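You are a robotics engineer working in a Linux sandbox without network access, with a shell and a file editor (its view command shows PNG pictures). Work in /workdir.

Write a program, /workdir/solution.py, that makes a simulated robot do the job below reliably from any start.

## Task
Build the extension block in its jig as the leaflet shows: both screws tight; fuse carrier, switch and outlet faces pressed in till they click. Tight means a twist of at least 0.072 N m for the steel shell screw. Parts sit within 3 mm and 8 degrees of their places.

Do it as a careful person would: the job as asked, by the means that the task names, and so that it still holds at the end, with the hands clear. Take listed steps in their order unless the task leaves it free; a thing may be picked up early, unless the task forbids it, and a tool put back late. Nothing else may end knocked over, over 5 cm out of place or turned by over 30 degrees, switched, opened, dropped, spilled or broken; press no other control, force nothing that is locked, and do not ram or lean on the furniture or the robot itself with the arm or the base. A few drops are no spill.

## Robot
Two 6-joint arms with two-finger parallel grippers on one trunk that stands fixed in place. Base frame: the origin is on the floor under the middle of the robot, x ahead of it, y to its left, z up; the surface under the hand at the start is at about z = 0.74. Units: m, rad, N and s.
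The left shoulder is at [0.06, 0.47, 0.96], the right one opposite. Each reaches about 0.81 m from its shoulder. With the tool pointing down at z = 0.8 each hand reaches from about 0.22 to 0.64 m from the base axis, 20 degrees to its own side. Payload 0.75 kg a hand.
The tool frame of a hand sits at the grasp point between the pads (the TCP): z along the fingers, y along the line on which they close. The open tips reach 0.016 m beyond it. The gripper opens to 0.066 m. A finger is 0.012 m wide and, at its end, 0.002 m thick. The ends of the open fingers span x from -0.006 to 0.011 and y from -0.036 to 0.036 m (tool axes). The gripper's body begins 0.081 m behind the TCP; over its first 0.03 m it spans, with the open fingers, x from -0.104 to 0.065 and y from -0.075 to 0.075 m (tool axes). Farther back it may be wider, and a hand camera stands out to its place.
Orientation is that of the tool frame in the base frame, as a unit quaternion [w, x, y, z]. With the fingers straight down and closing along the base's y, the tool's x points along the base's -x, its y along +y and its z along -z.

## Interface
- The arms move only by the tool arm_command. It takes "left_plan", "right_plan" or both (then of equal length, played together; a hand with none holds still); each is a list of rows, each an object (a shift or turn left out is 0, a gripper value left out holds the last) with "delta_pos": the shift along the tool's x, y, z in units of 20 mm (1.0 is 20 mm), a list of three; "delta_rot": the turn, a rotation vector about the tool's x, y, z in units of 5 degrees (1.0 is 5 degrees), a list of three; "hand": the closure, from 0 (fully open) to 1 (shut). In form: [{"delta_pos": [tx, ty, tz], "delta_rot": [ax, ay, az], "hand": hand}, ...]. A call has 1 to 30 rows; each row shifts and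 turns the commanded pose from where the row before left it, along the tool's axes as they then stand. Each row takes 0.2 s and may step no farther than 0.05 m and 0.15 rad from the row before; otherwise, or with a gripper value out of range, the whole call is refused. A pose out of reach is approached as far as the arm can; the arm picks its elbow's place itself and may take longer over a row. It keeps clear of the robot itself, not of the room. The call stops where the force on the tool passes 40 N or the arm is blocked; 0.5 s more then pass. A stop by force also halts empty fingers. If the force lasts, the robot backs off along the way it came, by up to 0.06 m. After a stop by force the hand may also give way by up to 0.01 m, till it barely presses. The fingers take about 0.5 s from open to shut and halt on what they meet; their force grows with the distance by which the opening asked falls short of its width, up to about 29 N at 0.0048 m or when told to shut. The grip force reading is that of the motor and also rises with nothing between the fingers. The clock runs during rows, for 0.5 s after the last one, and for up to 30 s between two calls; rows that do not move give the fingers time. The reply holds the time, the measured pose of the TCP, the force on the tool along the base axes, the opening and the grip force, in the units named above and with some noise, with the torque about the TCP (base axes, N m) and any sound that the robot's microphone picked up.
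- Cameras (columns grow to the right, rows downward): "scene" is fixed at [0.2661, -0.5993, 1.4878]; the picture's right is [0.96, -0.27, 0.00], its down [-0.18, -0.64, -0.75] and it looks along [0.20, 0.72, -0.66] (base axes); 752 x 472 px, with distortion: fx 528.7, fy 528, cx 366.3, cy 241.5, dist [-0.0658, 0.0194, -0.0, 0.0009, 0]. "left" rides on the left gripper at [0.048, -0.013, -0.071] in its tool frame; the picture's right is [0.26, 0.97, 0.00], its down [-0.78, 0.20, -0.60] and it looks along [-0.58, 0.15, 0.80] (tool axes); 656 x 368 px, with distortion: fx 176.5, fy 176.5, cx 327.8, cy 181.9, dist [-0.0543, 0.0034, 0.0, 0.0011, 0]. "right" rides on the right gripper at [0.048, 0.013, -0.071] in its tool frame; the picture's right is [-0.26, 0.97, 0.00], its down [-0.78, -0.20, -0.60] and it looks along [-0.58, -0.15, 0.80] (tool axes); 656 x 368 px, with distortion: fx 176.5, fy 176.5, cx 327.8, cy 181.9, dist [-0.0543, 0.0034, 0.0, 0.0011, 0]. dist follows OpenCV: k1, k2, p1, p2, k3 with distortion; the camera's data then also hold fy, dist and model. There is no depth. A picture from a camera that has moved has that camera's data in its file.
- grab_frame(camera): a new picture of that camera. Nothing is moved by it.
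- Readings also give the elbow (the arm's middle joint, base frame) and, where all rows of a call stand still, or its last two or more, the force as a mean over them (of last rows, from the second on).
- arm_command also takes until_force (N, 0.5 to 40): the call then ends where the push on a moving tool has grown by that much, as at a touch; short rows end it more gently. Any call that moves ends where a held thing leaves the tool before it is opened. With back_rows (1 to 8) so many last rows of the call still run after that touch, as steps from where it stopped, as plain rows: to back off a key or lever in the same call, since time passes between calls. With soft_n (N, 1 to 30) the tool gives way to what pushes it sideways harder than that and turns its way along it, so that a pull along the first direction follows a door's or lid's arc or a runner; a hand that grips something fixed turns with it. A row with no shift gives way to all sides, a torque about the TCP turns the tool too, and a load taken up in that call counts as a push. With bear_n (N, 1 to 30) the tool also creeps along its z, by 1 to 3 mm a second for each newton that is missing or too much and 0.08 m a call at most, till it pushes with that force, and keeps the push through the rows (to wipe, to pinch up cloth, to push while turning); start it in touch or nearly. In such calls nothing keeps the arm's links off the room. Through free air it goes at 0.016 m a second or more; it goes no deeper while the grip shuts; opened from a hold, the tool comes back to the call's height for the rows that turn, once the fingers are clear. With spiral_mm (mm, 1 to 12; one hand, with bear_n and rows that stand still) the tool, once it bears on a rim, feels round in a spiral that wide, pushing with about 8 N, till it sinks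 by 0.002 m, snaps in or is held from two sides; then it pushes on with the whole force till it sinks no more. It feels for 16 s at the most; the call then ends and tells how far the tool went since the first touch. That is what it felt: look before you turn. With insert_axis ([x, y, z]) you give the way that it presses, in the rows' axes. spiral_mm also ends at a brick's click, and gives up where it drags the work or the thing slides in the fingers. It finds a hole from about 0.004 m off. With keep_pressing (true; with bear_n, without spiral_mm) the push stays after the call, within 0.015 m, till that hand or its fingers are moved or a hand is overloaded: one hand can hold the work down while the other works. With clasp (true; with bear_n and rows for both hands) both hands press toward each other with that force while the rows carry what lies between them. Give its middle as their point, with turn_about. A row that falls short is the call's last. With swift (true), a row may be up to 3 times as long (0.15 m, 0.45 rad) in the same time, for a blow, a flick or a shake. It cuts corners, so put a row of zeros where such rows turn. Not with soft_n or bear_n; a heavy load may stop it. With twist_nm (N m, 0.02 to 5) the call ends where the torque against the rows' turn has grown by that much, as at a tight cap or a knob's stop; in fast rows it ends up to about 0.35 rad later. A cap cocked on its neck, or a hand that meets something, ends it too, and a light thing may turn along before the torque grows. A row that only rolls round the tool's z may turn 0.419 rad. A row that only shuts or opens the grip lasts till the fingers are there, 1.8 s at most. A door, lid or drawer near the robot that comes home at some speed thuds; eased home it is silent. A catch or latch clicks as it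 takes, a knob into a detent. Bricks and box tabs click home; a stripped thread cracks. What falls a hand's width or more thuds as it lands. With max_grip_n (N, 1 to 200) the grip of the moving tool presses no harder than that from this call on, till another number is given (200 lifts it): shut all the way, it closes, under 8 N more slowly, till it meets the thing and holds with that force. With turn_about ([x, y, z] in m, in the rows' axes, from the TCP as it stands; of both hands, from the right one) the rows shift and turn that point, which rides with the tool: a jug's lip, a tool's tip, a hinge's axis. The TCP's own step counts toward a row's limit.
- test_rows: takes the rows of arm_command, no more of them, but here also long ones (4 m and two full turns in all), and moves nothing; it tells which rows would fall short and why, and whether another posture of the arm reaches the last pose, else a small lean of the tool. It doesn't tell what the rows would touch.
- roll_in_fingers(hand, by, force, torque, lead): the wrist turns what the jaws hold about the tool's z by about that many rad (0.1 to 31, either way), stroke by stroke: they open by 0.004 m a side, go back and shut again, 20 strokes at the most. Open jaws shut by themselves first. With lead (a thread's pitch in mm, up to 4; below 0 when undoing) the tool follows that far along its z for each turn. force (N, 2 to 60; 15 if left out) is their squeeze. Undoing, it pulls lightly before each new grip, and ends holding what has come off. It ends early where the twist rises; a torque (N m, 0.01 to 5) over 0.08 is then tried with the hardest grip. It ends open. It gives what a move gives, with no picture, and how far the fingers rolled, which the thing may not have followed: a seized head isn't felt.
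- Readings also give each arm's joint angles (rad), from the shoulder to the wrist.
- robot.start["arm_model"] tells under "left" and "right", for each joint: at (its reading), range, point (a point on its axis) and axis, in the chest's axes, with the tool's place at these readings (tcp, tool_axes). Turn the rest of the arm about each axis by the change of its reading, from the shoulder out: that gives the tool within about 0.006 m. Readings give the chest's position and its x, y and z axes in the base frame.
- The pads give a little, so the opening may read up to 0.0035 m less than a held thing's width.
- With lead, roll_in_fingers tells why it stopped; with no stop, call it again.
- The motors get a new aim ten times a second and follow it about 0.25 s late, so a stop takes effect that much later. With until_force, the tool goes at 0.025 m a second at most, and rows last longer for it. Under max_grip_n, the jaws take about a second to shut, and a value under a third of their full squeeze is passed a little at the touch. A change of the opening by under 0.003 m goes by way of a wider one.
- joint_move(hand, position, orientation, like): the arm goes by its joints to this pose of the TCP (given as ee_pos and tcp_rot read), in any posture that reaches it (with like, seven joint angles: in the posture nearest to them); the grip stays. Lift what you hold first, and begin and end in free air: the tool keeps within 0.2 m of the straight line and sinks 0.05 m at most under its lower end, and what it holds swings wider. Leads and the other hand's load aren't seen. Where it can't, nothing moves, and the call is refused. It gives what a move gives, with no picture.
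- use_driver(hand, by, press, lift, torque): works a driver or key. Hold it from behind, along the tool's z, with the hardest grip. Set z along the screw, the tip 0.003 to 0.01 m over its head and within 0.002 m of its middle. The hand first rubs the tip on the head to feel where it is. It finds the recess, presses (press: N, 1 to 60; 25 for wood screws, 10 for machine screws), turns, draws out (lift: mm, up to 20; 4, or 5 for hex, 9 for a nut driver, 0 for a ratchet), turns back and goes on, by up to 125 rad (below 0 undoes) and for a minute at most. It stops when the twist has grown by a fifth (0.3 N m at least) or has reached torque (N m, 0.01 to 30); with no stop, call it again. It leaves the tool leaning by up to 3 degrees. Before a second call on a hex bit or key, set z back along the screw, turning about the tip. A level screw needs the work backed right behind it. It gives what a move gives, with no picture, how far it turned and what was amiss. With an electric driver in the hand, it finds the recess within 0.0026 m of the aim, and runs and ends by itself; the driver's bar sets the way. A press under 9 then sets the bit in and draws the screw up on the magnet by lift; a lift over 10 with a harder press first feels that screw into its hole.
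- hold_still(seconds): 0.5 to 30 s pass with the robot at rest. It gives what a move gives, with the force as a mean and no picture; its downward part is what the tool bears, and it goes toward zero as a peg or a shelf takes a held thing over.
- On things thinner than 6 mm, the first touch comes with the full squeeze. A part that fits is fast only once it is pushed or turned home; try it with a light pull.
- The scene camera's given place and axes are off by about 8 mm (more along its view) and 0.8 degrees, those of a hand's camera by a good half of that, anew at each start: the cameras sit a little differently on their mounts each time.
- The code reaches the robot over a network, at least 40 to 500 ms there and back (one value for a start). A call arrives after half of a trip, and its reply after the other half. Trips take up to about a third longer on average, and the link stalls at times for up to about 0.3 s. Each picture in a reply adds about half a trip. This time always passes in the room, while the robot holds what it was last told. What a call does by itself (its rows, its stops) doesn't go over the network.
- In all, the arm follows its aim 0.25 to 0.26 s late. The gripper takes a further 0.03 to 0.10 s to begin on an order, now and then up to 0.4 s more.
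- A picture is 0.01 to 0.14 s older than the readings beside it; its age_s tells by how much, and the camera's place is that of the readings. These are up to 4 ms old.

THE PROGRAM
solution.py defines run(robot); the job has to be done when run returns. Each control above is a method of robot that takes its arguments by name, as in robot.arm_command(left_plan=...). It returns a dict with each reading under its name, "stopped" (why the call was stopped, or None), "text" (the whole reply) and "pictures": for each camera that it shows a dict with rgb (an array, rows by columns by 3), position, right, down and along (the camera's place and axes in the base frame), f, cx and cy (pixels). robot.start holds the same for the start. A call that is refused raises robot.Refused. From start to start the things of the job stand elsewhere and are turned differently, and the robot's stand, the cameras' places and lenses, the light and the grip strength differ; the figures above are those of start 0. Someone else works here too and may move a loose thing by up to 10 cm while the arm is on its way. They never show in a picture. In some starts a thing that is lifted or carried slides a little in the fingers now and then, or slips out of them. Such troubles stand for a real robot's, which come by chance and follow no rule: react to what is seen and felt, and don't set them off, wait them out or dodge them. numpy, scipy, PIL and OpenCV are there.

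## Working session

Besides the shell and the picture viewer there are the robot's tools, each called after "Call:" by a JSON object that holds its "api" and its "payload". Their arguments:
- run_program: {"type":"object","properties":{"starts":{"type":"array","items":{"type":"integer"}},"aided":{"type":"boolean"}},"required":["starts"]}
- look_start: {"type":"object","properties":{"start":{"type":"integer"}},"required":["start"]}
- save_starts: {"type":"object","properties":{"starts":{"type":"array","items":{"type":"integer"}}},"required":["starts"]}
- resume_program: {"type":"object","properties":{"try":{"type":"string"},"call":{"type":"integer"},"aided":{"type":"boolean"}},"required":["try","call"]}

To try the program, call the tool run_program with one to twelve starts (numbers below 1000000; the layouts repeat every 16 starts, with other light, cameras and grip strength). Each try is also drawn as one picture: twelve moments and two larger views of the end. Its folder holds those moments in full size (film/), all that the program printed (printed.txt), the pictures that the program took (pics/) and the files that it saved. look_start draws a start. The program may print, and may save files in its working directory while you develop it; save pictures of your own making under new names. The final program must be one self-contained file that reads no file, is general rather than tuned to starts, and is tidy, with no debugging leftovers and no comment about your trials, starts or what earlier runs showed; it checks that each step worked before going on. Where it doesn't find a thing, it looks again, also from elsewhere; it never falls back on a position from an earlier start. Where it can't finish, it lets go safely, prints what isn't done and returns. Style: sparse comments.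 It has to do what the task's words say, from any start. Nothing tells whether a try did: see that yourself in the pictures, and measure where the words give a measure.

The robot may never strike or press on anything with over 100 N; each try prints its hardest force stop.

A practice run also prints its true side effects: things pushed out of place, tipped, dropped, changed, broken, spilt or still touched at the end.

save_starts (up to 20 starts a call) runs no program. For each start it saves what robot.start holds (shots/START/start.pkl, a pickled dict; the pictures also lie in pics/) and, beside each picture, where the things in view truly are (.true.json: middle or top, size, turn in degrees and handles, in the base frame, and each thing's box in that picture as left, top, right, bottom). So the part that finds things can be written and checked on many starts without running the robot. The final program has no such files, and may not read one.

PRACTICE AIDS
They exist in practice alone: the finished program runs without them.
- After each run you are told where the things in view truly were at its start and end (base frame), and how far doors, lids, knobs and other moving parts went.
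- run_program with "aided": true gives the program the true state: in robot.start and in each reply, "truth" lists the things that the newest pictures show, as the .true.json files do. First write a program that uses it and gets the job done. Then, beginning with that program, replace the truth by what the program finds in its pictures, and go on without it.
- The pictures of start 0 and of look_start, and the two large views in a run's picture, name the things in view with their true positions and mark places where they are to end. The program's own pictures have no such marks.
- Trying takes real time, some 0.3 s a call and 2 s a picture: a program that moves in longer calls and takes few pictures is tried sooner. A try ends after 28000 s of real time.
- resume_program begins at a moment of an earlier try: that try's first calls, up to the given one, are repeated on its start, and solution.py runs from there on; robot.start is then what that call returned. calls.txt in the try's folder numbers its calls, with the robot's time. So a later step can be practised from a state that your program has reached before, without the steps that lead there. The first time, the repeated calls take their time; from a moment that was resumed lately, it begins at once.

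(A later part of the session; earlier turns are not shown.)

```bash
cd /workdir; ls; ls src dev runs; wc -l src/*.py; cat src/00_geometry.py src/10_shapes.py
```

```text
dev
pics
runs
shots
solution.py
src
start0
v
dev:
C25.pkl
V1.pkl
V_005_start13.pkl
V_005_start14.pkl
V_005_start2.pkl
V_006_start9.pkl
__pycache__
a1.py
a2.py
a3.py
a4.py
a5.py
a6.py
a7.py
a8.py
build.py
c1.py
cam.py
dbg.py
dry.py
f1.py
f2.py
f3.py
fitlib.py
k1.py
k2.py
k3.py
k4.py
k5.py
k6.py
kin.py
lib.py
models.py
mont.py
rec.py
s1.py
t1.py
t2.py
t3.py
t4.out
t4.py

runs:
002_start1
003_start0
004_start14
004_start9
005_start13
005_start14
005_start2
006_start0
006_start14
006_start2
006_start9

src:
00_geometry.py
10_shapes.py
20_vision.py
30_room.py
40_arm.py
50_survey.py
  131 src/00_geometry.py
  131 src/10_shapes.py
  175 src/20_vision.py
   70 src/30_room.py
  161 src/40_arm.py
  189 src/50_survey.py
  857 total
"""Builds the extension block: finds the parts, pulls the jig within reach, assembles, pushes the jig back."""
import itertools
from types import SimpleNamespace as Record

import cv2
import numpy as np
from scipy.optimize import least_squares
from scipy.spatial import ConvexHull

MM = 1e-3
DEG = np.pi / 180
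X, Y, Z = np.eye(3)


# ---------------------------------------------------------------- geometry

def rot(vector):
    return cv2.Rodrigues(np.array(vector, float))[0]


def rotvec(R):
    return cv2.Rodrigues(np.ascontiguousarray(R[:3, :3]))[0].ravel()


def pose(R=None, p=(0, 0, 0)):
    T = np.eye(4)
    T[:3, 3] = p
    if R is not None:
        T[:3, :3] = R
    return T


def at(x=0, y=0, z=0, yaw=0):
    return pose(rot(Z * yaw), np.array([x, y, z]) * MM)


def inv(T):
    return pose(T[:3, :3].T, -T[:3, :3].T @ T[:3, 3])


def apply(T, points):
    return np.asarray(points) @ T[:3, :3].T + T[:3, 3]


def shifted(T, shift):
    return pose(T[:3, :3], T[:3, 3] + shift)


def nudged(T, step, pivot=None):
    """T shifted by step[:3] and turned by step[3:] about the pivot, all in the outer frame's axes."""
    R = rot(step[3:])
    pivot = T[:3, 3] if pivot is None else pivot
    return pose(R @ T[:3, :3], pivot + R @ (T[:3, 3] - pivot) + step[:3])


def gap(A, B):
    """The step that takes A to B."""
    return np.r_[B[:3, 3] - A[:3, 3], rotvec(B[:3, :3] @ A[:3, :3].T)]


def norm(v):
    return np.linalg.norm(v, axis=-1)


def unit(v):
    return v / (np.linalg.norm(v, axis=-1, keepdims=True) + 1e-12)


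def wrap(angle):
    return (angle + np.pi) % (2 * np.pi) - np.pi


def yaw_of(T):
    return np.arctan2(T[1, 0], T[0, 0])


def level(angle):
    return np.array([np.cos(angle), np.sin(angle), 0])


def downward(yaw, pitch=0, lean=0):
    """Tool axes with the camera's side toward yaw; a positive pitch lowers the camera's side."""
    return rot(Z * yaw) @ np.diag([1., -1, -1]) @ rot(X * lean) @ rot(-Y * pitch)


# ---------------------------------------------------------------- arm kinematics

SHOULDER = {'left': np.array([.06, .47, .96]), 'right': np.array([.06, -.47, .96])}
UPPER_ARM, FOREARM, HAND = np.array([.06, 0, .3]), .3, .19975
LOWEST = np.array([-2.9, -1.7, .5, -2.9, .3, -2.95])
HIGHEST = np.array([2.9, 1.18, 2.9, 2.9, 2.12, 2.95])


def chain(side, q):
    """Tool pose, elbow, wrist and joint axes."""
    waist = rot(Z * q[0])
    elbow = SHOULDER[side] + waist @ rot(Y * q[1]) @ UPPER_ARM
    forearm = waist @ rot(Y * (q[1] + q[2])) @ rot(Z * q[3])
    wrist = elbow + FOREARM * forearm[:, 2]
    R = forearm @ rot(Y * q[4]) @ rot(Z * q[5])
    axes = np.array([Z, waist[:, 1], waist[:, 1], forearm[:, 2], forearm[:, 1], R[:, 2]])
    return pose(R, wrist + HAND * R[:, 2]), elbow, wrist, axes


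def forward(side, q):
    return chain(side, q)[0]


def jacobian(side, q, point):
    _, elbow, wrist, axes = chain(side, q)
    origins = np.array([SHOULDER[side], SHOULDER[side], elbow, wrist, wrist, wrist])
    return np.c_[np.cross(axes, point - origins), axes].T


def inverse(side, T):
    """Joint angles for a tool pose; beyond reach the elbow comes out straight."""
    w = T[:3, 3] - HAND * T[:3, 2] - SHOULDER[side]
    length, crank = norm(UPPER_ARM), np.arctan2(UPPER_ARM[0], UPPER_ARM[2])
    bend = np.arccos(np.clip((w @ w - length ** 2 - FOREARM ** 2) / (2 * length * FOREARM), -1, 1))
    waist = np.arctan2(w[1], w[0])
    lift = (np.arctan2(np.hypot(w[0], w[1]), w[2]) - crank
            - np.arctan2(FOREARM * np.sin(bend), length + FOREARM * np.cos(bend)))
    M = (rot(Z * waist) @ rot(Y * (lift + bend + crank))).T @ T[:3, :3]
    return np.array([waist, lift, bend + crank, np.arctan2(M[1, 2], M[0, 2]),
                     np.arccos(np.clip(M[2, 2], -1, 1)), np.arctan2(M[2, 1], -M[2, 0])])


def allowed(q):
    return bool(np.all(q > LOWEST) and np.all(q < HIGHEST))


# ---------------------------------------------------------------- shapes (mm)

def box(x, y, width, depth, bottom, top):
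    return np.array(list(itertools.product((x - width / 2, x + width / 2), (y - depth / 2, y + depth / 2),
                                           (bottom, top))), float)


def slab(width, depth, radius, bottom, top):
    arc = np.linspace(0, np.pi / 2, 4)
    return np.array([[i * (width / 2 - radius + radius * np.cos(a)), j * (depth / 2 - radius + radius * np.sin(a)), z]
                     for i in (-1, 1) for j in (-1, 1) for a in arc for z in (bottom, top)])


def lathe(*profile, x=0, sides=12):
    angles = np.arange(sides) * 2 * np.pi / sides
    return np.array([[x + r * np.cos(a), r * np.sin(a), z] for a in angles for r, z in profile])


def walls(x, width, depth, thick, bottom, top):
    return ([box(x + s * (width + thick) / 2, 0, thick, depth + 2 * thick, bottom, top) for s in (-1, 1)]
            + [box(x, s * (depth + thick) / 2, width, thick, bottom, top) for s in (-1, 1)])


def outline(x, y, width, depth, z):
    corners = box(x, y, width, depth, z, z)[[0, 2, 6, 4]]
    return [(corners[k - 1], corners[k]) for k in range(4)]


class Shape:
    """The first convex solid less the cuts, plus the other solids; marks are lines drawn on it."""

    def __init__(self, solids, cuts=(), marks=(), step=1.5):
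        self.solids, self.cuts = solids, len(cuts)
        self.corners = np.vstack(solids) * MM
        planes, self.first, lines = [], [], []
        for k, points in enumerate([solids[0], *cuts, *solids[1:]]):
            hull = ConvexHull(points * MM)
            eq = hull.equations
            self.first.append(len(planes))
            planes += list(eq[np.unique(np.round(eq, 6) + 0., axis=0, return_index=True)[1]])
            for i, neighbours in enumerate(hull.neighbors):
                for corner, j in enumerate(neighbours):
                    if j > i and eq[i, :3] @ eq[j, :3] < .9999:
                        lines.append((*hull.points[np.delete(hull.simplices[i], corner)], k))
        lines += [(a * MM, b * MM, -1) for a, b in marks]
        self.planes = np.array(planes)
        self.owner = np.repeat(np.arange(len(self.first)), np.diff(self.first + [len(planes)]))
        samples = []
        for a, b, k in lines:
            n = int(np.clip(norm(b - a) / (step * MM), 1, 100))
            samples += [np.r_[a + (b - a) * (i + .5) / n, (b - a) / n, k] for i in range(n)]
        samples = np.array(samples)
        self.points, self.spans, self.is_mark = samples[:, :3], samples[:, 3:6], samples[:, 6] < 0

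    def cast(self, origin, rays):
        """Distance (9 where nothing is hit), surface normal and solid along each ray."""
        slope = (rays @ self.planes[:, :3].T).astype(np.float32)
        slope[slope == 0] = 1e-12
        t = -(self.planes[:, :3] @ origin + self.planes[:, 3]).astype(np.float32) / slope
        enter = np.maximum.reduceat(np.where(slope < 0, t, -9), self.first, axis=1)
        leave = np.minimum.reduceat(np.where(slope > 0, t, 9), self.first, axis=1)
        n, row = self.cuts + 1, np.arange(len(rays))
        through = np.zeros(len(rays), int)
        for _ in range(min(self.cuts, 3)):
            exits = np.where((enter[:, 1:n] < enter[:, :1] + 2e-6) & (leave[:, 1:n] > enter[:, :1]), leave[:, 1:n], -9)
            cut = exits.argmax(1)
            inside = exits[row, cut] > 0
            enter[inside, 0], through[inside] = exits[row, cut][inside], cut[inside] + 1
        enter[(enter > leave - 2e-6) | (enter < 0)] = 9
        enter[:, 1:n] = 9
        solid = enter.argmin(1)
        depth = enter[row, solid]
        solid = np.where(solid == 0, through, solid)
        face = np.where(self.owner == solid[:, None], np.abs(t - depth[:, None]), 99).argmin(1)
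        normal = self.planes[face, :3] * np.where((solid > 0) & (solid < n), -1, 1)[:, None]
        return depth, normal, np.where(depth < 9, solid, -1)

    def edges(self, T, view):
        """The edge samples that the view shows; each one's side vector points to the farther surface."""
        i = np.flatnonzero(view.sees(apply(T, self.points)))
        origin = apply(inv(T), view.T[:3, 3])
        distance = norm(self.points[i] - origin)
        ray = unit(self.points[i] - origin)
        side = np.cross(ray, unit(self.spans[i]))
        across, side = norm(side), unit(side)
        a, b = (self.cast(origin, ray + s * side * 4e-5 / distance[:, None]) for s in (1, -1))
        swap = a[0] < b[0]
        jump = np.abs(a[0] - b[0]) > 8e-4
        keep = ((np.abs(np.minimum(a[0], b[0]) - distance) < 6e-4) & (across > .15)
                & (jump | ((a[1] * b[1]).sum(1) < .8) | self.is_mark[i]))
        outer = np.maximum(a[0], b[0]) > 8
        far_up = (np.where(swap, b[1][:, 2], a[1][:, 2]) > .9) & ~outer
        near_up = np.where(swap, a[1][:, 2], b[1][:, 2]) > .9
        shade = np.where(near_up & (~far_up | jump), -1, np.where(far_up & ~near_up & ~jump, 1, 0))
        return Record(points=self.points[i][keep], spans=self.spans[i][keep], outer=outer[keep], shade=shade[keep],
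                      side=(side * np.where(swap, -1, 1)[:, None])[keep], mark=self.is_mark[i][keep])


# The jig's frame: origin under the middle of the lower shell, x toward the cord, y away from the robot.
FLOOR, RIM, LID = 2.6, 16, 30
SCREW_X, FACE_X, FUSE_X, SWITCH_X, SLEEVE_X, STRIP_X, STRIP_Y = (-100, 79), (-72, -37, -2), 28, 56, 97, -37, 9.5
MAT = (0, -45, 530, 244)
BOARD_THICKNESS = 12
STOPS = [box(s * 115.5, 0, 10, 28, 0, 6) for s in (-1, 1)] + [box(0, s * 33.5, 100, 10, 0, 6) for s in (-1, 1)]
FIXTURES = ([box(187, -33, 30, 26, 0, 6), box(172, -100, 56, 22, 0, 12), box(237, -107, 30, 30, 0, 58)]
            + [box(-205 + x, y, 10, 16, 0, 6) for x in (-40, 40) for y in (0, 40)])
LOWER_SOLIDS = ([slab(220, 56, 6, 0, RIM)]
                + [wall for x in SCREW_X for wall in walls(x, 4.8, 4.8, 2.6, FLOOR, 26.6)]
                + walls(FUSE_X, 12.8, 28.8, 2.4, FLOOR, 9.6) + walls(SWITCH_X, 20.8, 26.8, 2.4, FLOOR, 9.6)
                + walls(SLEEVE_X, 14.6, 18.8, 2.4, FLOOR, 7)
                + [box(x, a * STRIP_Y + b * 2.55, 4.6, 2.3, FLOOR, 9) for x in (-82, -51, -21, 8)
                   for a in (-1, 1) for b in (-1, 1)]
                + [box(a * 94, b * 23.3, 8, 2.4, FLOOR, 20) for a in (-1, 1) for b in (-1, 1)])
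LOWER_CUTS = [slab(214, 50, 3, FLOOR, RIM), box(108.5, 0, 3, 13, 12, RIM)]
LOWER = Shape(LOWER_SOLIDS, LOWER_CUTS, step=2.5)
JIG = Shape(LOWER_SOLIDS + [box(*MAT, -1, 0)], LOWER_CUTS, step=4)
MAT_SHAPE = Shape([box(*MAT, -.01, 0)], step=5)

# A finger in the tool's axes, from its pad's plane outward; the lines are its outline as the hand's camera sees it.
FINGER = [np.array([[-1.3, 0, 16], [8, 0, 16], [8.3, 2.4, 16], [-1.3, 2.4, 16], [-29, 7.7, -60], [24, 7.7, -60],
                    [19, 25, -35], [-19, 25, -35], [24, 26, -60], [-29, 26, -60]]),
          np.array([[x, y, z] for y in (7, 26) for x, z in ((18, -38), (27, -46), (28, -56), (22, -85),
                                                            (-24, -85), (-24, -45))])]
FINGER_LINES = [((-3.7, .7, 9.4), (-24, 6.4, -46.7), 14, 1), ((1.5, 0, 16), (5.2, 0, 16), 3, -1),
                ((9.4, 4.9, 10.5), (17, 21.7, -27.7), 12, -1)]


def on_finger(points, sign, width):
    return np.asarray(points, float) * [1, sign, 1] + [0, sign * width / MM / 2, 0]
```

```bash
cd /workdir; cat src/20_vision.py src/30_room.py
```

```text
# ---------------------------------------------------------------- pictures

class View:
    """One picture, with the camera's pose T and a mask of what the fingers hide."""

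    def __init__(self, picture, T):
        self.rgb, self.T = picture['rgb'], T
        self.K = np.array([[picture['f'], 0, picture['cx']], [0, picture['fy'], picture['cy']], [0, 0, 1]])
        self.dist = np.array(picture['dist'], float)
        self.mask = np.zeros(self.rgb.shape[:2], bool)
        self.cache = {}

    def project(self, points):
        c = (np.asarray(points) - self.T[:3, 3]) @ self.T[:3, :3]
        depth = np.maximum(c[..., 2], .3 * norm(c))
        x, y = c[..., 0] / depth, c[..., 1] / depth
        r = x * x + y * y
        k1, k2, p1, p2, k3 = self.dist
        g = 1 + r * (k1 + r * (k2 + r * k3))
        return np.stack([self.K[0, 0] * (x * g + 2 * p1 * x * y + p2 * (r + 2 * x * x)) + self.K[0, 2],
                         self.K[1, 1] * (y * g + p1 * (r + 2 * y * y) + 2 * p2 * x * y) + self.K[1, 2]], -1)

    def rays(self, pixels):
        flat = cv2.undistortPointsIter(np.array(pixels, float).reshape(-1, 1, 2), self.K, self.dist, None, None,
                                       (3, 20, 1e-7)).reshape(-1, 2)
        return unit(np.c_[flat, np.ones(len(flat))] @ self.T[:3, :3].T)

    def sees(self, points):
        offset = np.asarray(points) - self.T[:3, 3]
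        uv = self.project(points)
        inner = np.clip(uv, 3, np.array(self.mask.shape[::-1]) - 4)
        index = inner.round().astype(int)
        return ((offset @ self.T[:3, 2] > .33 * norm(offset)) & (uv == inner).all(-1)
                & ~self.mask[index[..., 1], index[..., 0]])

    def channel(self, name):
        if name not in self.cache:
            self.cache[name] = CHANNELS[name](self).astype(np.float32)
        return self.cache[name]

    def gradient(self, name, blur):
        if (name, blur) not in self.cache:
            image = cv2.GaussianBlur(self.channel(name), (0, 0), blur)
            self.cache[name, blur] = [np.atleast_3d(g) * blur for g in np.gradient(image, axis=(1, 0))]
        return self.cache[name, blur]


def greenness(view):
    rgb = cv2.GaussianBlur(view.rgb.astype(np.float32), (0, 0), .8)
    return np.clip((rgb[..., 1] - rgb[..., 0]) / (rgb[..., 1] + rgb[..., 0] + 20), -.1, .12) * 2


CHANNELS = {
    'colour': lambda view: np.sqrt(view.rgb / np.float32(255) + .02),
    'log': lambda view: np.log(view.rgb.mean(2) + 60),
    'green': greenness,
}


def sample(image, uv, how=cv2.INTER_CUBIC):
    uv = uv.astype(np.float32)
    return cv2.remap(image, uv[..., 0], uv[..., 1], how, borderMode=cv2.BORDER_REPLICATE)


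def edge_peaks(image, uv, normal, span, polarity):
    """Offsets and strengths of the edges met along each normal; a known polarity damps the others."""
    steps = np.arange(-span - 1, span + 1.01, .5)
    line = uv[:, None] + steps[None, :, None] * normal[:, None]
    along = normal[:, None, ::-1] * [1, -1]
    profile = np.atleast_3d(sum(sample(image, line + k * along) for k in (-1, 0, 1)) / 3)
    change = profile[:, 2:] - profile[:, :-2]
    g = np.sqrt((change ** 2).mean(2)) * np.where(change.mean(2) * polarity[:, None] < 0, .15, 1)
    before, middle, after = g[:, :-2], g[:, 1:-1], g[:, 2:]
    peak = (middle >= before) & (middle > after)
    return steps[2:-2] + peak * .25 * (after - before) / np.maximum(2 * middle - after - before, 1e-6), middle * peak


def edge_terms(view, T, edges, span, channel, polar):
    """For each edge sample: how the pose moves it in the picture, the peaks near it, and its weight."""
    points = apply(T, edges.points)
    uv = view.project(points)
    slope = np.stack([view.project(points + 1e-5 * axis) - uv for axis in (X, Y, Z)], 1) * 1e5
    along = np.einsum('nk,nkj->nj', edges.spans @ T[:3, :3].T, slope)
    normal = unit(along[:, ::-1] * [1, -1])
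    push = np.einsum('nkj,nj->nk', slope, normal)
    sign = np.where((push * (edges.side @ T[:3, :3].T)).sum(1) < 0, -1, 1)[:, None]
    offsets, strengths = edge_peaks(view.channel(channel), uv, normal * sign, span, edges.shade * polar)
    return np.c_[push, np.cross(points - T[:3, 3], push)] * sign, offsets, strengths, np.minimum(norm(along) / 3, 1)


def fit(shape, T, views, spread, spans=(5, 3, 2, 1.5), axes=np.eye(3), channel='colour', polar=False):
    """Moves the shape onto the pictures' edges. spread: the pose's doubt in mm and degrees along the axes."""
    frame = np.kron(np.eye(2), axes)
    prior = frame @ np.diag(1 / (np.array(spread) * np.repeat([MM, DEG], 3)) ** 2) @ frame.T
    start, result = T, Record(T=T, score=0, info=np.zeros((6, 6)), count=0)
    for k, span in enumerate(spans):
        if k % 3 == 0:
            seen = [(view, edges) for view in views for edges in [shape.edges(T, view)] if len(edges.points) > 5]
        if not seen:
            return result
        terms = [edge_terms(view, T, edges, span, channel, polar) for view, edges in seen]
        J, offsets, strengths, length = (np.concatenate(part) for part in zip(*terms))
        appeal = strengths ** 2.5 / (strengths ** 2 + .03 ** 2)
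        step, moved = np.zeros(6), gap(start, T)
        for scale in np.geomspace(span * .7, max(.4, span * .25), 6):
            pull = appeal * np.exp(-.5 * ((offsets - (J @ step)[:, None]) / scale) ** 2)
            total = pull.sum(1)
            support = length * total / (total + .08)
            weighted = J * (support / (3 * scale ** 2))[:, None]
            info = weighted.T @ J
            step = np.linalg.solve(info + prior, weighted.T @ ((pull * offsets).sum(1) / (total + 1e-9)) - prior @ moved)
        T = nudged(T, step)
        result = Record(T=T, score=support.sum() / length.sum(), info=info, count=length.sum())
    return result


def lattice(reach, step):
    return np.array(list(itertools.product(*[np.arange(-(r // step), r // step + 1) * step for r in reach]))) * MM


def edge_match(shape, T, views, shifts, blur=1., channel='colour', polar=False, most=120):
    """How well the shape's edges lie on the pictures' edges, for each of the shifts."""
    total, weight = np.zeros(len(shifts)), 1e-9
    for view in views:
        edges = shape.edges(T, view)
        if len(edges.points) < 6:
            continue
        few = slice(None, None, 1 + len(edges.points) // most)
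        points = apply(T, edges.points[few])
        uv = view.project(points)
        along = view.project(points + edges.spans[few] @ T[:3, :3].T) - uv
        length = norm(along) * few.step
        normal = unit(along[:, ::-1] * [1, -1])
        aside = view.project(points + .1 * MM * unit(edges.side[few]) @ T[:3, :3].T) - uv
        nx, ny = (normal * np.sign((aside * normal).sum(1))[:, None]).T[..., None].astype(np.float32)
        moved = view.project((points + shifts[:, None]).astype(np.float32))
        gx, gy = (np.atleast_3d(sample(g, moved, cv2.INTER_LINEAR)) for g in view.gradient(channel, blur))
        across, aslant = gx * nx + gy * ny, gx * ny - gy * nx
        strength = np.maximum(np.sqrt((across ** 2).mean(2)) - np.sqrt((aslant ** 2).mean(2)), 0)
        if polar:
            strength *= across.mean(2) * edges.shade[few] >= 0
        total += strength / (strength + .015) @ length
        weight += length.sum()
    return total / weight


class FingerOutline:
    def __init__(self, width):
        rows = [np.c_[np.linspace(a, b, n), np.tile(np.r_[unit(b - a) * 4, np.cross(unit(b - a), Y) * turn], (n, 1))]
                for sign in (-1, 1) for *ends, n, turn in FINGER_LINES for a, b in [on_finger(ends, sign, width)]]
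        self.rows = np.vstack(rows) * MM

    def edges(self, T, view):
        rows = self.rows[view.sees(apply(T, self.rows[:, :3]))]
        return Record(points=rows[:, :3], spans=rows[:, 3:6], side=rows[:, 6:], shade=np.ones(len(rows)))


def find_mount(views, width):
    """Where the camera truly sits on the hand, from the fingers' outline; the views hold its given place."""
    fingers, shifts = FingerOutline(width), lattice((13, 13, 13), 1.5)
    match = edge_match(fingers, np.eye(4), views, shifts, 2., 'log', True) - (norm(shifts) / .08) ** 2
    found = fit(fingers, pose(p=shifts[match.argmax()]), views, (3, 3, 3, .3, .3, .3), (6, 4, 3, 2, 2), channel='log',
                polar=True)
    return inv(found.T) @ views[0].T, found.score


def hand_mask(view, mount, width):
    fingers = Shape([on_finger(solid, sign, width) for sign in (-1, 1) for solid in FINGER], step=100)
    rows, columns = view.mask.shape
    pixels = np.mgrid[1.5:rows:4, 1.5:columns:4][::-1].reshape(2, -1).T
    hit = fingers.cast(mount[:3, 3], view.rays(pixels) @ view.T[:3, :3] @ mount[:3, :3].T)[0] < 9
    soft = cv2.resize(hit.reshape(rows // 4, columns // 4).astype(np.float32), (columns, rows))
    return cv2.GaussianBlur(soft, (0, 0), 2.5) > .1


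# ---------------------------------------------------------------- what the arms must keep clear of

def fill(x, y, z, step):
    """Points over the surface of a box given by its three ranges."""
    axes = [np.linspace(a, b, 1 + int(np.ceil((b - a) / step))) for a, b in (x, y, z)]
    points = np.array(list(itertools.product(*axes)))
    return points[((points == points.min(0)) | (points == points.max(0))).any(1)]


def finger_points():
    points = []
    for back in (0, 3, 7, 12, 18, 26, 36, 48, 62, 78):
        slope = min(back, 72)
        points += list(fill((-1.3 - .36 * slope, 8.3 + .26 * slope), (.1 * slope, min(2.4 + .44 * slope, 26)),
                            (16 - back, 16 - back), 5 + back / 4))
    return np.array(points)


FINGER_POINTS = finger_points()
HAND_POINTS = np.vstack([fill((-26, 26), (-62, 62), (-100, -84), 18), fill((30, 60), (-22, 22), (-100, -76), 16),
                         fill((-104, -62), (-19, 19), (-125, -96), 14), fill((-60, 28), (-26, 26), (-150, -105), 24)])


def hand_points(width, load=None):
    points = [on_finger(FINGER_POINTS, sign, width) * MM for sign in (-1, 1)] + [HAND_POINTS * MM]
    return np.vstack(points + ([] if load is None else [load]))


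def block(frame, x, y, z, radius=0, name=''):
    """A box given by its ranges in the frame (mm), grown by the radius."""
    low, high = np.array([x, y, z], float).T
    return Record(T=frame @ pose(p=(low + high) / 2 * MM), half=(high - low) / 2 * MM, radius=radius * MM, name=name)


def around(frame, points, name=''):
    return block(frame, *zip(points.min(0), points.max(0)), name=name)


def driver(frame, x, y):
    return [block(frame, (x, x), (y, y), (122, 196), 17, 'driver'), block(frame, (x, x), (y, y), (58, 120), 4, 'driver'),
            around(frame, box(x, y, 30, 30, 0, 58), 'driver')]


class Obstacles:
    def __init__(self, blocks):
        self.blocks = blocks
        self.R = np.hstack([b.T[:3, :3] for b in blocks]).astype(np.float32)
        self.origin = np.hstack([b.T[:3, 3] @ b.T[:3, :3] for b in blocks]).astype(np.float32)
        self.half = np.hstack([b.half for b in blocks]).astype(np.float32)
        self.radius = np.array([b.radius for b in blocks], np.float32)

    def distances(self, points):
        """From each point to each block; below zero inside."""
        d = (np.abs(points.astype(np.float32) @ self.R - self.origin) - self.half).reshape(len(points), -1, 3)
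        outside = np.maximum(d, 0)
        inside = np.minimum(np.maximum(np.maximum(d[..., 0], d[..., 1]), d[..., 2]), 0)
        return np.sqrt(np.einsum('nbk,nbk->nb', outside, outside)) + inside - self.radius

    def arm_clearance(self, side, q, points):
        T, elbow, wrist, _ = chain(side, q)
        links = np.vstack([np.linspace(elbow, wrist, 13), np.linspace(wrist, wrist + .06 * T[:3, 2], 4)])
        return min(self.distances(apply(T, points)).min(), self.distances(links).min() - .033)

    def hide(self, eye, points):
        """Whether a block stands between the eye and each point."""
        steps = np.linspace(.12, .9, 14)[:, None, None]
        between = (points + (eye - points) * steps).reshape(-1, 3)
        return (self.distances(between).min(1) < 0).reshape(len(steps), -1).any(0)
```

```bash
cd /workdir; cat src/40_arm.py src/50_survey.py; cat dev/dbg.py dev/rec.py dev/f3.py dev/build.py
```

```text
# ---------------------------------------------------------------- one arm

class Trouble(Exception):
    """A step did not work out; the caller looks again and retries."""


OPEN = .066
PARKED = {side: pose(downward(np.pi), [.27, sign * .47, 1.09]) for side, sign in (('left', 1), ('right', -1))}


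def quaternion_pose(position, q):
    w, v = q[0], np.array(q[1:], float)
    return pose(rot(unit(v) * 2 * np.arctan2(norm(v), w)), position)


def camera_pose(picture):
    u, _, vt = np.linalg.svd(np.array([picture['right'], picture['down'], picture['along']]).T)
    return pose(u @ vt, picture['position'])


def between(A, B, step, turn=.08):
    """Poses on the straight way from A to B, without A."""
    way = gap(A, B)
    n = int(max(1, np.ceil(norm(way[:3]) / step), np.ceil(norm(way[3:]) / turn)))
    return [nudged(A, way * k / n) for k in range(1, n + 1)]


class Arm:
    """Poses are true ones: the readings plus the joint offsets that the calibration finds."""

    def __init__(self, robot, side):
        self.robot, self.side = robot, side
        self.offset = np.zeros(6)
        self.read(robot.start)
        self.aim, self.goal = self.read_pose, self.q
        self.heading = np.zeros(6)
        self.opening, self.load = OPEN, None
        self.picture = robot.start['pictures'][side]
        self.given_mount = inv(self.read_pose) @ camera_pose(self.picture)
        self.mount = self.seen_mount = self.given_mount
        self.masks = {}

    def read(self, reply):
        self.reply = reply
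        self.read_pose = quaternion_pose(reply[self.side + '_ee_pos'], reply[self.side + '_tcp_rot'])
        self.width = reply[self.side + '_gripper_width']

    @property
    def q(self):
        return inverse(self.side, self.read_pose) + self.offset

    @property
    def T(self):
        return forward(self.side, self.q)

    def points(self):
        return hand_points(self.opening, self.load)

    def friction(self, q):
        """How far each joint's command has to lead it."""
        reach = np.hypot(*(chain(self.side, q)[2] - SHOULDER[self.side])[:2])
        band = .003 + .02 * reach
        return np.array([0, -band, .006, 0, -.006, 0]) + self.heading * [.0046, band, .007, .0035, .003, .005]

    def send(self, aims, hand=None, **options):
        """Plays commanded poses; returns why the arm stopped early, if it did."""
        steps = []
        for T in aims:
            steps += between(steps[-1] if steps else self.aim, T, .047, .145)
        for first in range(0, len(steps), 30):
            rows = []
            for T in steps[first:first + 30]:
                move, self.aim = inv(self.aim) @ T, T
                rows.append({'delta_pos': (move[:3, 3] / .02).tolist(), 'delta_rot': (rotvec(move) / (5 * DEG)).tolist()})
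                if hand is not None:
                    rows[-1]['hand'] = float(hand)
            self.read(self.robot.arm_command(**{self.side + '_plan': rows}, **options))
            if self.reply['stopped']:
                self.aim, self.goal = self.read_pose, self.q
                return self.reply['stopped']

    def play(self, path, opening=None, **options):
        """Follows joint positions, leading each joint by its friction."""
        aims = []
        for q in path:
            moving = np.abs(q - self.goal) > 3e-4
            self.heading, self.goal = np.where(moving, np.sign(q - self.goal), self.heading), q
            aims.append(forward(self.side, q - self.offset + self.friction(q)))
        if opening is not None:
            self.opening = opening
        return self.send(aims, None if opening is None else 1 - opening / OPEN, **options)

    def line(self, *poses, step=.012, start=None):
        path, T = [], forward(self.side, self.goal) if start is None else start
        for goal in poses:
            path += [inverse(self.side, P) for P in between(T, goal, step)]
            T = goal
        return path

    def sweep(self, q0, q1):
        """The straight way in joint space, in steps of one row."""
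        probes = [forward(self.side, q) for q in np.linspace(q0, q1, 7)]
        steps = np.array([gap(a, b) for a, b in zip(probes, probes[1:])])
        n = int(np.ceil(6 * max(norm(steps[:, :3]).max() / .036, norm(steps[:, 3:]).max() / .135, .01)))
        return list(np.linspace(q0, q1, n + 1)[1:])

    def raised(self, q, height):
        T = forward(self.side, q)
        T[2, 3] = max(T[2, 3], height)
        inward = unit((SHOULDER[self.side] - T[:3, 3]) * [1, 1, 0])
        for pull in np.arange(0, .2, .01):
            if inverse(self.side, shifted(T, inward * pull))[2] > .6:
                break
        return np.clip(inverse(self.side, shifted(T, inward * pull)), LOWEST, HIGHEST)

    def route(self, goal, obstacles, margin=.02):
        """A free way from where the arm stands to the joint position, or None."""
        points, start = self.points(), self.goal
        ends = [obstacles.arm_clearance(self.side, q, points) for q in (start, goal)]
        tips = [forward(self.side, q)[:3, 3] for q in (start, goal)]
        low = max(tip[2] for tip in tips)
        ways = [[]] + [[self.raised(start, z), self.raised(goal, z)] for z in (low + .02, .87, .92, 1., 1.06) if z > low]
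        for way in ways:
            path, previous = [], start
            for q in way + [goal]:
                if np.abs(q - previous).max() > 1e-6:
                    path += self.sweep(previous, q)
                previous = q
            for q in path:
                tip = forward(self.side, q)[:3, 3]
                need = min(margin, *(end - .003 + .1 * norm(tip - t) for end, t in zip(ends, tips)))
                if obstacles.arm_clearance(self.side, q, points) < need:
                    break
            else:
                return path or [goal]

    def look(self):
        self.picture = self.robot.grab_frame(camera=self.side)['pictures'][self.side]
        return self.view()

    def view(self):
        view = View(self.picture, np.eye(4))
        view.arm, view.width = self, self.width
        view.read_q = inverse(self.side, camera_pose(self.picture) @ inv(self.given_mount))
        self.locate(view)
        key = round(self.width / MM)
        if key not in self.masks:
            self.masks[key] = hand_mask(view, self.seen_mount, key * MM)
        view.mask = self.masks[key]
        return view

    def locate(self, view):
        view.tool = forward(self.side, view.read_q + self.offset)
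        view.T = view.tool @ self.mount

    def find_camera(self, pictures):
        self.seen_mount, score = find_mount([View(p, self.given_mount) for p in pictures], self.width)
        self.mount, self.masks = self.seen_mount, {}
        return score


# ---------------------------------------------------------------- finding the board, calibrating, looking around

USUAL_JIG = at(550, 20, 752, -90 * DEG)
AREA = ((-330, 350), (-290, 190))


def find_mat(view):
    """The jig's pose from one picture, without more than a rough idea of where it stands."""
    cell = 8
    xs, ys = np.arange(-520, 521, cell), np.arange(-380, 301, cell)
    ground = np.stack([*np.meshgrid(xs, ys), np.zeros((len(ys), len(xs)))], -1) * MM
    fits = []
    for yaw in np.arange(-12, 13, 4) * DEG:
        frame = USUAL_JIG @ at(yaw=yaw)
        points = apply(frame, ground)
        green = np.where(sample(view.channel('green'), view.project(points)) > .06, 1., -1.) * view.sees(points)
        inner, outer = (cv2.boxFilter(green, -1, ((MAT[2] + rim) // cell | 1, (MAT[3] + rim) // cell | 1), normalize=False)
                        for rim in (0, 80))
        score = (3 * inner - 2 * outer) - 1e3 * (norm(ground - [0, MAT[1] * MM, 0]) > .2)
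        row, column = np.unravel_index(score.argmax(), score.shape)
        fits.append((score.max(), frame @ at(xs[column], ys[row] - MAT[1])))
    results = []
    for _, T in sorted(fits, key=lambda f: -f[0])[:3]:
        T = fit(MAT_SHAPE, T, [view], (25, 25, 15, 4, 4, 4), (24, 18, 12, 8, 5, 3), channel='green', polar=True).T
        results.append(fit(JIG, T, [view], (5, 5, 5, 1, 1, 1), (4, 3, 2, 1.5), polar=True))
    return max(results, key=lambda r: r.score)


class Survey:
    """Keeps the arms calibrated against the board and plans where to look from."""

    def __init__(self, robot):
        self.arms = {side: Arm(robot, side) for side in SHOULDER}
        self.jig = self.home = USUAL_JIG
        self.fixes, self.views = [], []
        self.rng = np.random.default_rng(0)

    def furniture(self):
        home, jig = self.home, self.jig
        leaflet = home @ pose(rot(-X * 30 * DEG), np.array([0, 148, -BOARD_THICKNESS]) * MM)
        return ([block(home, (-900, 900), (-300, 500), (-100, -BOARD_THICKNESS), name='bench'),
                 block(leaflet, (-245, 205), (0, 30), (0, 300), name='leaflet'),
                 block(leaflet, (250, 800), (0, 30), (0, 300), name='leaflet'),
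                 block(leaflet, (-800, -340), (0, 30), (0, 300), name='leaflet'),
                 block(home, (312, 850), (-170, 80), (-12, 0), name='neighbour'),
                 block(home, (350, 850), (-170, 80), (0, 40), name='neighbour'),
                 block(home, (-850, -350), (-170, 80), (-12, 70), name='neighbour'),
                 around(jig, box(0, -45, 536, 250, -BOARD_THICKNESS, 0), 'board')]
                + driver(home, 334, 24) + driver(jig, 237, -107)
                + [around(jig, solid, 'fixture') for solid in STOPS + FIXTURES[:2]])

    def obstacles(self):
        return Obstacles(self.furniture() + [block(self.jig, (-300, 330), (-280, 130), (0, 35))])

    def go(self, arm, goal, opening=None, margin=.02):
        for other in self.arms.values():
            if other is not arm and norm(other.T[:3, 3] - PARKED[other.side][:3, 3]) > .05:
                self.travel(other, inverse(other.side, PARKED[other.side]), None, margin)
        self.travel(arm, goal, opening, margin)

    def travel(self, arm, goal, opening, margin):
        path = arm.route(goal, self.obstacles(), margin)
        if path is None:
            raise Trouble('no free way')
        if arm.play(path + [goal], opening):
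            raise Trouble('the arm was stopped on its way')

    def add_fix(self, view, found):
        """found: the jig as this picture shows it."""
        if found.score < .2 or found.count < 40:
            return False
        frame = np.kron(np.eye(2), view.T[:3, :3])
        lever = np.eye(6)
        lever[:3, 3:] = np.cross(view.T[:3, 3] - found.T[:3, 3], np.eye(3))
        doubt = np.linalg.inv(found.info + np.eye(6) * 100)
        doubt += np.diag([.3 * MM] * 3 + [0] * 3) ** 2 + lever.T @ np.diag([0] * 3 + [.002] * 3) ** 2 @ lever
        view.fix = Record(jig=inv(view.T) @ found.T, weight=np.linalg.cholesky(np.linalg.inv(doubt)).T @ frame)
        if view not in self.fixes:
            self.fixes.append(view)
        return True

    def calibrate(self):
        """Joint offsets, camera mounts and the jig's pose that best explain all fixes."""
        arms = list(self.arms.values())
        doubt = np.r_[np.tile([.02, .02, .02, .05, .05, .05] + [.0004] * 3 + [.003] * 3, 2), .1, .1, .004, .1]

        def adopt(x):
            for arm, own in zip(arms, (x * doubt)[:24].reshape(2, 12)):
                arm.offset, arm.mount = own[:6], nudged(arm.seen_mount, own[6:], .016 * Z)
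            self.jig = self.home = nudged(USUAL_JIG, np.r_[(x * doubt)[24:27], 0, 0, x[27] * doubt[27]])

        def residuals(x):
            adopt(x)
            errors = []
            for view in self.fixes:
                view.arm.locate(view)
                e = view.fix.weight @ gap(view.fix.jig, inv(view.T) @ self.jig)
                errors.append(e / (1 + e @ e / 40) ** .25)
            return np.r_[np.ravel(errors), x]

        goals = [arm.goal - arm.offset for arm in arms]
        self.solution = least_squares(residuals, getattr(self, 'solution', np.zeros(28)), method='lm', xtol=1e-4,
                                      ftol=1e-4).x
        adopt(self.solution)
        for arm, goal in zip(arms, goals):
            arm.goal = goal + arm.offset
        for view in self.views:
            view.arm.locate(view)

    def refix(self, view, spread):
        T = self.jig
        if spread > 2:
            T = fit(MAT_SHAPE, T, [view], (spread,) * 3 + (spread / 5,) * 3, (16, 10, 6, 4), channel='green', polar=True).T
        return self.add_fix(view, fit(JIG, T, [view], (5, 5, 5, 2, 2, 2), (4, 3, 2, 1.5), polar=True))

    def first_look(self, arm):
        sign = np.sign(SHOULDER[arm.side][1])
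        for x, y, z, yaw, pitch in ((.44, .13, 1.05, 0, -25), (.4, .05, 1.08, 0, -35), (.36, .15, 1.08, 180, 0),
                                    (.45, .2, 1.08, -40, -30)):
            goal = inverse(arm.side, pose(downward(sign * yaw * DEG, pitch * DEG), [x, sign * y, z]))
            self.go(arm, goal, OPEN)
            pictures = [arm.picture]
            arm.look()
            arm.find_camera(pictures + [arm.picture])
            view = arm.view()
            self.views.append(view)
            found = find_mat(view)
            if found.score > .3 and self.add_fix(view, found):
                return self.calibrate()
        raise Trouble('the work board was not found')

    def sight(self, arm, q, points, obstacles):
        """Pixels per millimetre with which the camera would show each point."""
        view = View(arm.picture, forward(arm.side, q) @ arm.mount)
        view.mask = arm.masks[min(arm.masks, key=lambda key: abs(key * MM - arm.opening))]
        offset = view.T[:3, 3] - points
        sharp = view.K[0, 0] * MM / norm(offset) * np.sqrt(np.maximum(unit(offset)[:, 2], 0)) * view.sees(points)
        good = sharp > 0
        if good.any():
            sharp[good] *= ~obstacles.hide(view.T[:3, 3], points[good])
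        return sharp

    def viewpoints(self, arm, targets, distances, count, margin):
        """Random free arm positions that have one of the targets in view."""
        obstacles, points, found = self.obstacles(), arm.points(), []
        for _ in range(40 * count):
            R = rot(level(self.rng.uniform(0, 360) * DEG) * self.rng.uniform(0, 38) * DEG)
            R = R @ downward(self.rng.uniform(0, 360) * DEG)
            eye = arm.mount[:3, 3] + unit(np.array([-.22, 0, 1])) * self.rng.uniform(*distances)
            q = inverse(arm.side, pose(R, targets[self.rng.integers(len(targets))] - R @ eye))
            if allowed(q) and q[2] > .6 and q[4] > .5 and obstacles.arm_clearance(arm.side, q, points) > margin:
                found.append(q)
                if len(found) == count:
                    break
        return found

    def scan(self):
        """Looks at the whole work area from several sides with both hands, calibrating on the way."""
        xs, ys = (np.arange(low + 20, high, 40) for low, high in AREA)
        cells = np.array([[x, y, 0] for x in xs for y in ys]) * MM
        best = np.zeros((2, len(cells)))
        for arm in self.arms['left'], self.arms['right']:
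            self.first_look(arm)
            points = apply(self.jig, cells)
            mine = norm(points - SHOULDER[arm.side]) < norm(points - SHOULDER[arm.side] * [1, -1, 1]) + .03
            tall = Obstacles(driver(self.home, 334, 24) + driver(self.jig, 237, -107))
            options = self.viewpoints(arm, points[mine], (.16, .32), 150, .04)
            sights = np.minimum([self.sight(arm, q, points, tall) for q in options], .85) ** 2
            chosen = []
            for _ in range(7):
                worth = (np.maximum(sights, best[0]) + .6 * np.clip(sights, best[1], best[0])) @ (.2 + mine)
                worth[chosen] = 0
                chosen.append(worth.argmax())
                best = np.sort(np.vstack([best, sights[chosen[-1]]]), 0)[:0:-1]
            left = [options[k] for k in chosen]
            for done in range(len(left)):
                q = left.pop(int(np.argmin([norm((q - arm.goal) * [3, 3, 2, 1, 1, 1]) for q in left])))
                try:
                    self.go(arm, q, margin=.035)
                except Trouble:
                    continue
                self.views.append(arm.look())
                if self.refix(self.views[-1], 15 if done < 3 else 5):
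                    self.calibrate()
        for view in self.views:
            self.refix(view, 2)
        self.calibrate()


import os; os.environ.setdefault('OMP_NUM_THREADS','1')
from lib import *
import pickle, json, glob, time, sys
np.set_printoptions(precision=3,suppress=True,linewidth=200)
def shot(s): return pickle.load(open(f'/workdir/shots/{s}/start.pkl','rb'))
def draw(v,items,size=400,crop=None,pad=14,flip=True,mask=False):
    pts=[]
    for M,T in items:
        e=M.edges(T,v)
        if len(e.points): pts.append((v.project(apply(T,e.points-e.spans*.22)),v.project(apply(T,e.points+e.spans*.22))))
    h,w=v.rgb.shape[:2]
    if crop is None:
        if pts: a=np.vstack([q[0] for q in pts]); crop=[int(max(0,a[:,0].min()-pad)),int(max(0,a[:,1].min()-pad)),int(min(w,a[:,0].max()+pad)),int(min(h,a[:,1].max()+pad))]
        else: crop=[0,0,w,h]
    im=v.rgb[...,::-1].copy()
    if mask: im[cv2.morphologyEx(v.mask.astype(np.uint8),cv2.MORPH_GRADIENT,np.ones((2,2),np.uint8))>0]=(255,0,255)
    im=im[crop[1]:crop[3],crop[0]:crop[2]]; sc=size/max(im.shape[:2])
    im=(255*np.clip(im/np.percentile(im,99.7),0,1)**0.8).astype(np.uint8)
    im=cv2.resize(im,None,fx=sc,fy=sc,interpolation=cv2.INTER_CUBIC)
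    for k,(A,B) in enumerate(pts):
        for a,b in zip(A,B):
            f=lambda u:tuple((((u-crop[:2]+.5)*sc-.5)*16).round().astype(int).tolist())
            cv2.line(im,f(a),f(b),[(0,0,255),(0,255,0),(255,128,0),(0,255,255),(255,0,255)][k%5],1,cv2.LINE_AA,4)
    return im[::-1,::-1].copy() if flip else im
def grid(ims,cols,out='/workdir/v/a.png',labels=None):
    h=max(i.shape[0] for i in ims); w=max(i.shape[1] for i in ims); rows=(len(ims)+cols-1)//cols
    W=np.zeros((rows*h,cols*w,3),np.uint8)
    for k,i in enumerate(ims):
        W[k//cols*h:k//cols*h+i.shape[0],k%cols*w:k%cols*w+i.shape[1]]=i
        if labels is not None: cv2.putText(W,str(labels[k]),(k%cols*w+3,k//cols*h+14),0,0.5,(0,255,255),1)
    cv2.imwrite(out,W)
"""dev: records every call of a run; replays it offline"""
import pickle,os,time,copy,glob,cv2
class Rec:
    def __init__(s,robot):
        s.r=robot; s.start=robot.start; s.Refused=robot.Refused; s.n=0; s.f=open('calls.pkl','wb'); s.put('start',{},robot.start); s.t=time.process_time()
    def put(s,name,kw,r):
        r=dict(r)
        if r.get('pictures'): r['pictures']={k:dict(p,rgb=cv2.imencode('.png',p['rgb'])[1]) for k,p in r['pictures'].items()}
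        pickle.dump((name,kw,r),s.f); s.f.flush()
    def __getattr__(s,name):
        def call(**kw):
            r=getattr(s.r,name)(**kw); s.n+=1; s.put(name,kw,r); return r
        return call
    def __reduce__(s): return (str,('robot',))
def calls(run):
    f=open(f'/workdir/runs/{run}/calls.pkl','rb'); out=[]
    while True:
        try: out.append(pickle.load(f))
        except (EOFError,pickle.UnpicklingError): return out
def unpack(r):
    if r.get('pictures'): r=dict(r,pictures={k:dict(p,rgb=cv2.imdecode(p['rgb'],1)) for k,p in r['pictures'].items()})
    return r
class End(BaseException): pass
class Replay:
    Refused=KeyError
    def __init__(s,run,stop=10**9): s.L=calls(run); s.start=unpack(s.L[0][2]); s.n=0; s.stop=stop
    def __getattr__(s,name):
        if name.startswith('__'): raise AttributeError(name)
        def call(**kw):
            s.n+=1
            if s.n>=min(len(s.L),s.stop): raise End('end')
            if s.L[s.n][0]!=name or set(kw)!=set(s.L[s.n][1]): raise End(f'diverged at {s.n}: {name} vs {s.L[s.n][0]}')
            return unpack(s.L[s.n][2])
        return call
    def __reduce__(s): return (str,('robot',))
from dbg import *
for s in range(16):
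    d=shot(s); o=''; R=Record(start=d)
    for h in SHOULDER:
        a=Arm(R,h); t=time.time(); sc=a.find_camera([a.picture]); t1=time.time(); v=a.view(); f=find_mat(v); o+=' %s %.2f | jig %.2f n%d %s %.1f %.1f'%((gap(a.given_mount,a.mount)[:3]*1e3).round(1),sc,f.score,f.count,(f.T[:3,3]*1e3).round(0),t1-t,time.time()-t1)
    print(s,o)
import glob,sys
src=''.join(open(f).read() for f in sorted(glob.glob('/workdir/src/[0-9]*.py')))
open('/workdir/dev/lib.py','w').write(src.rstrip()+'\n')
```

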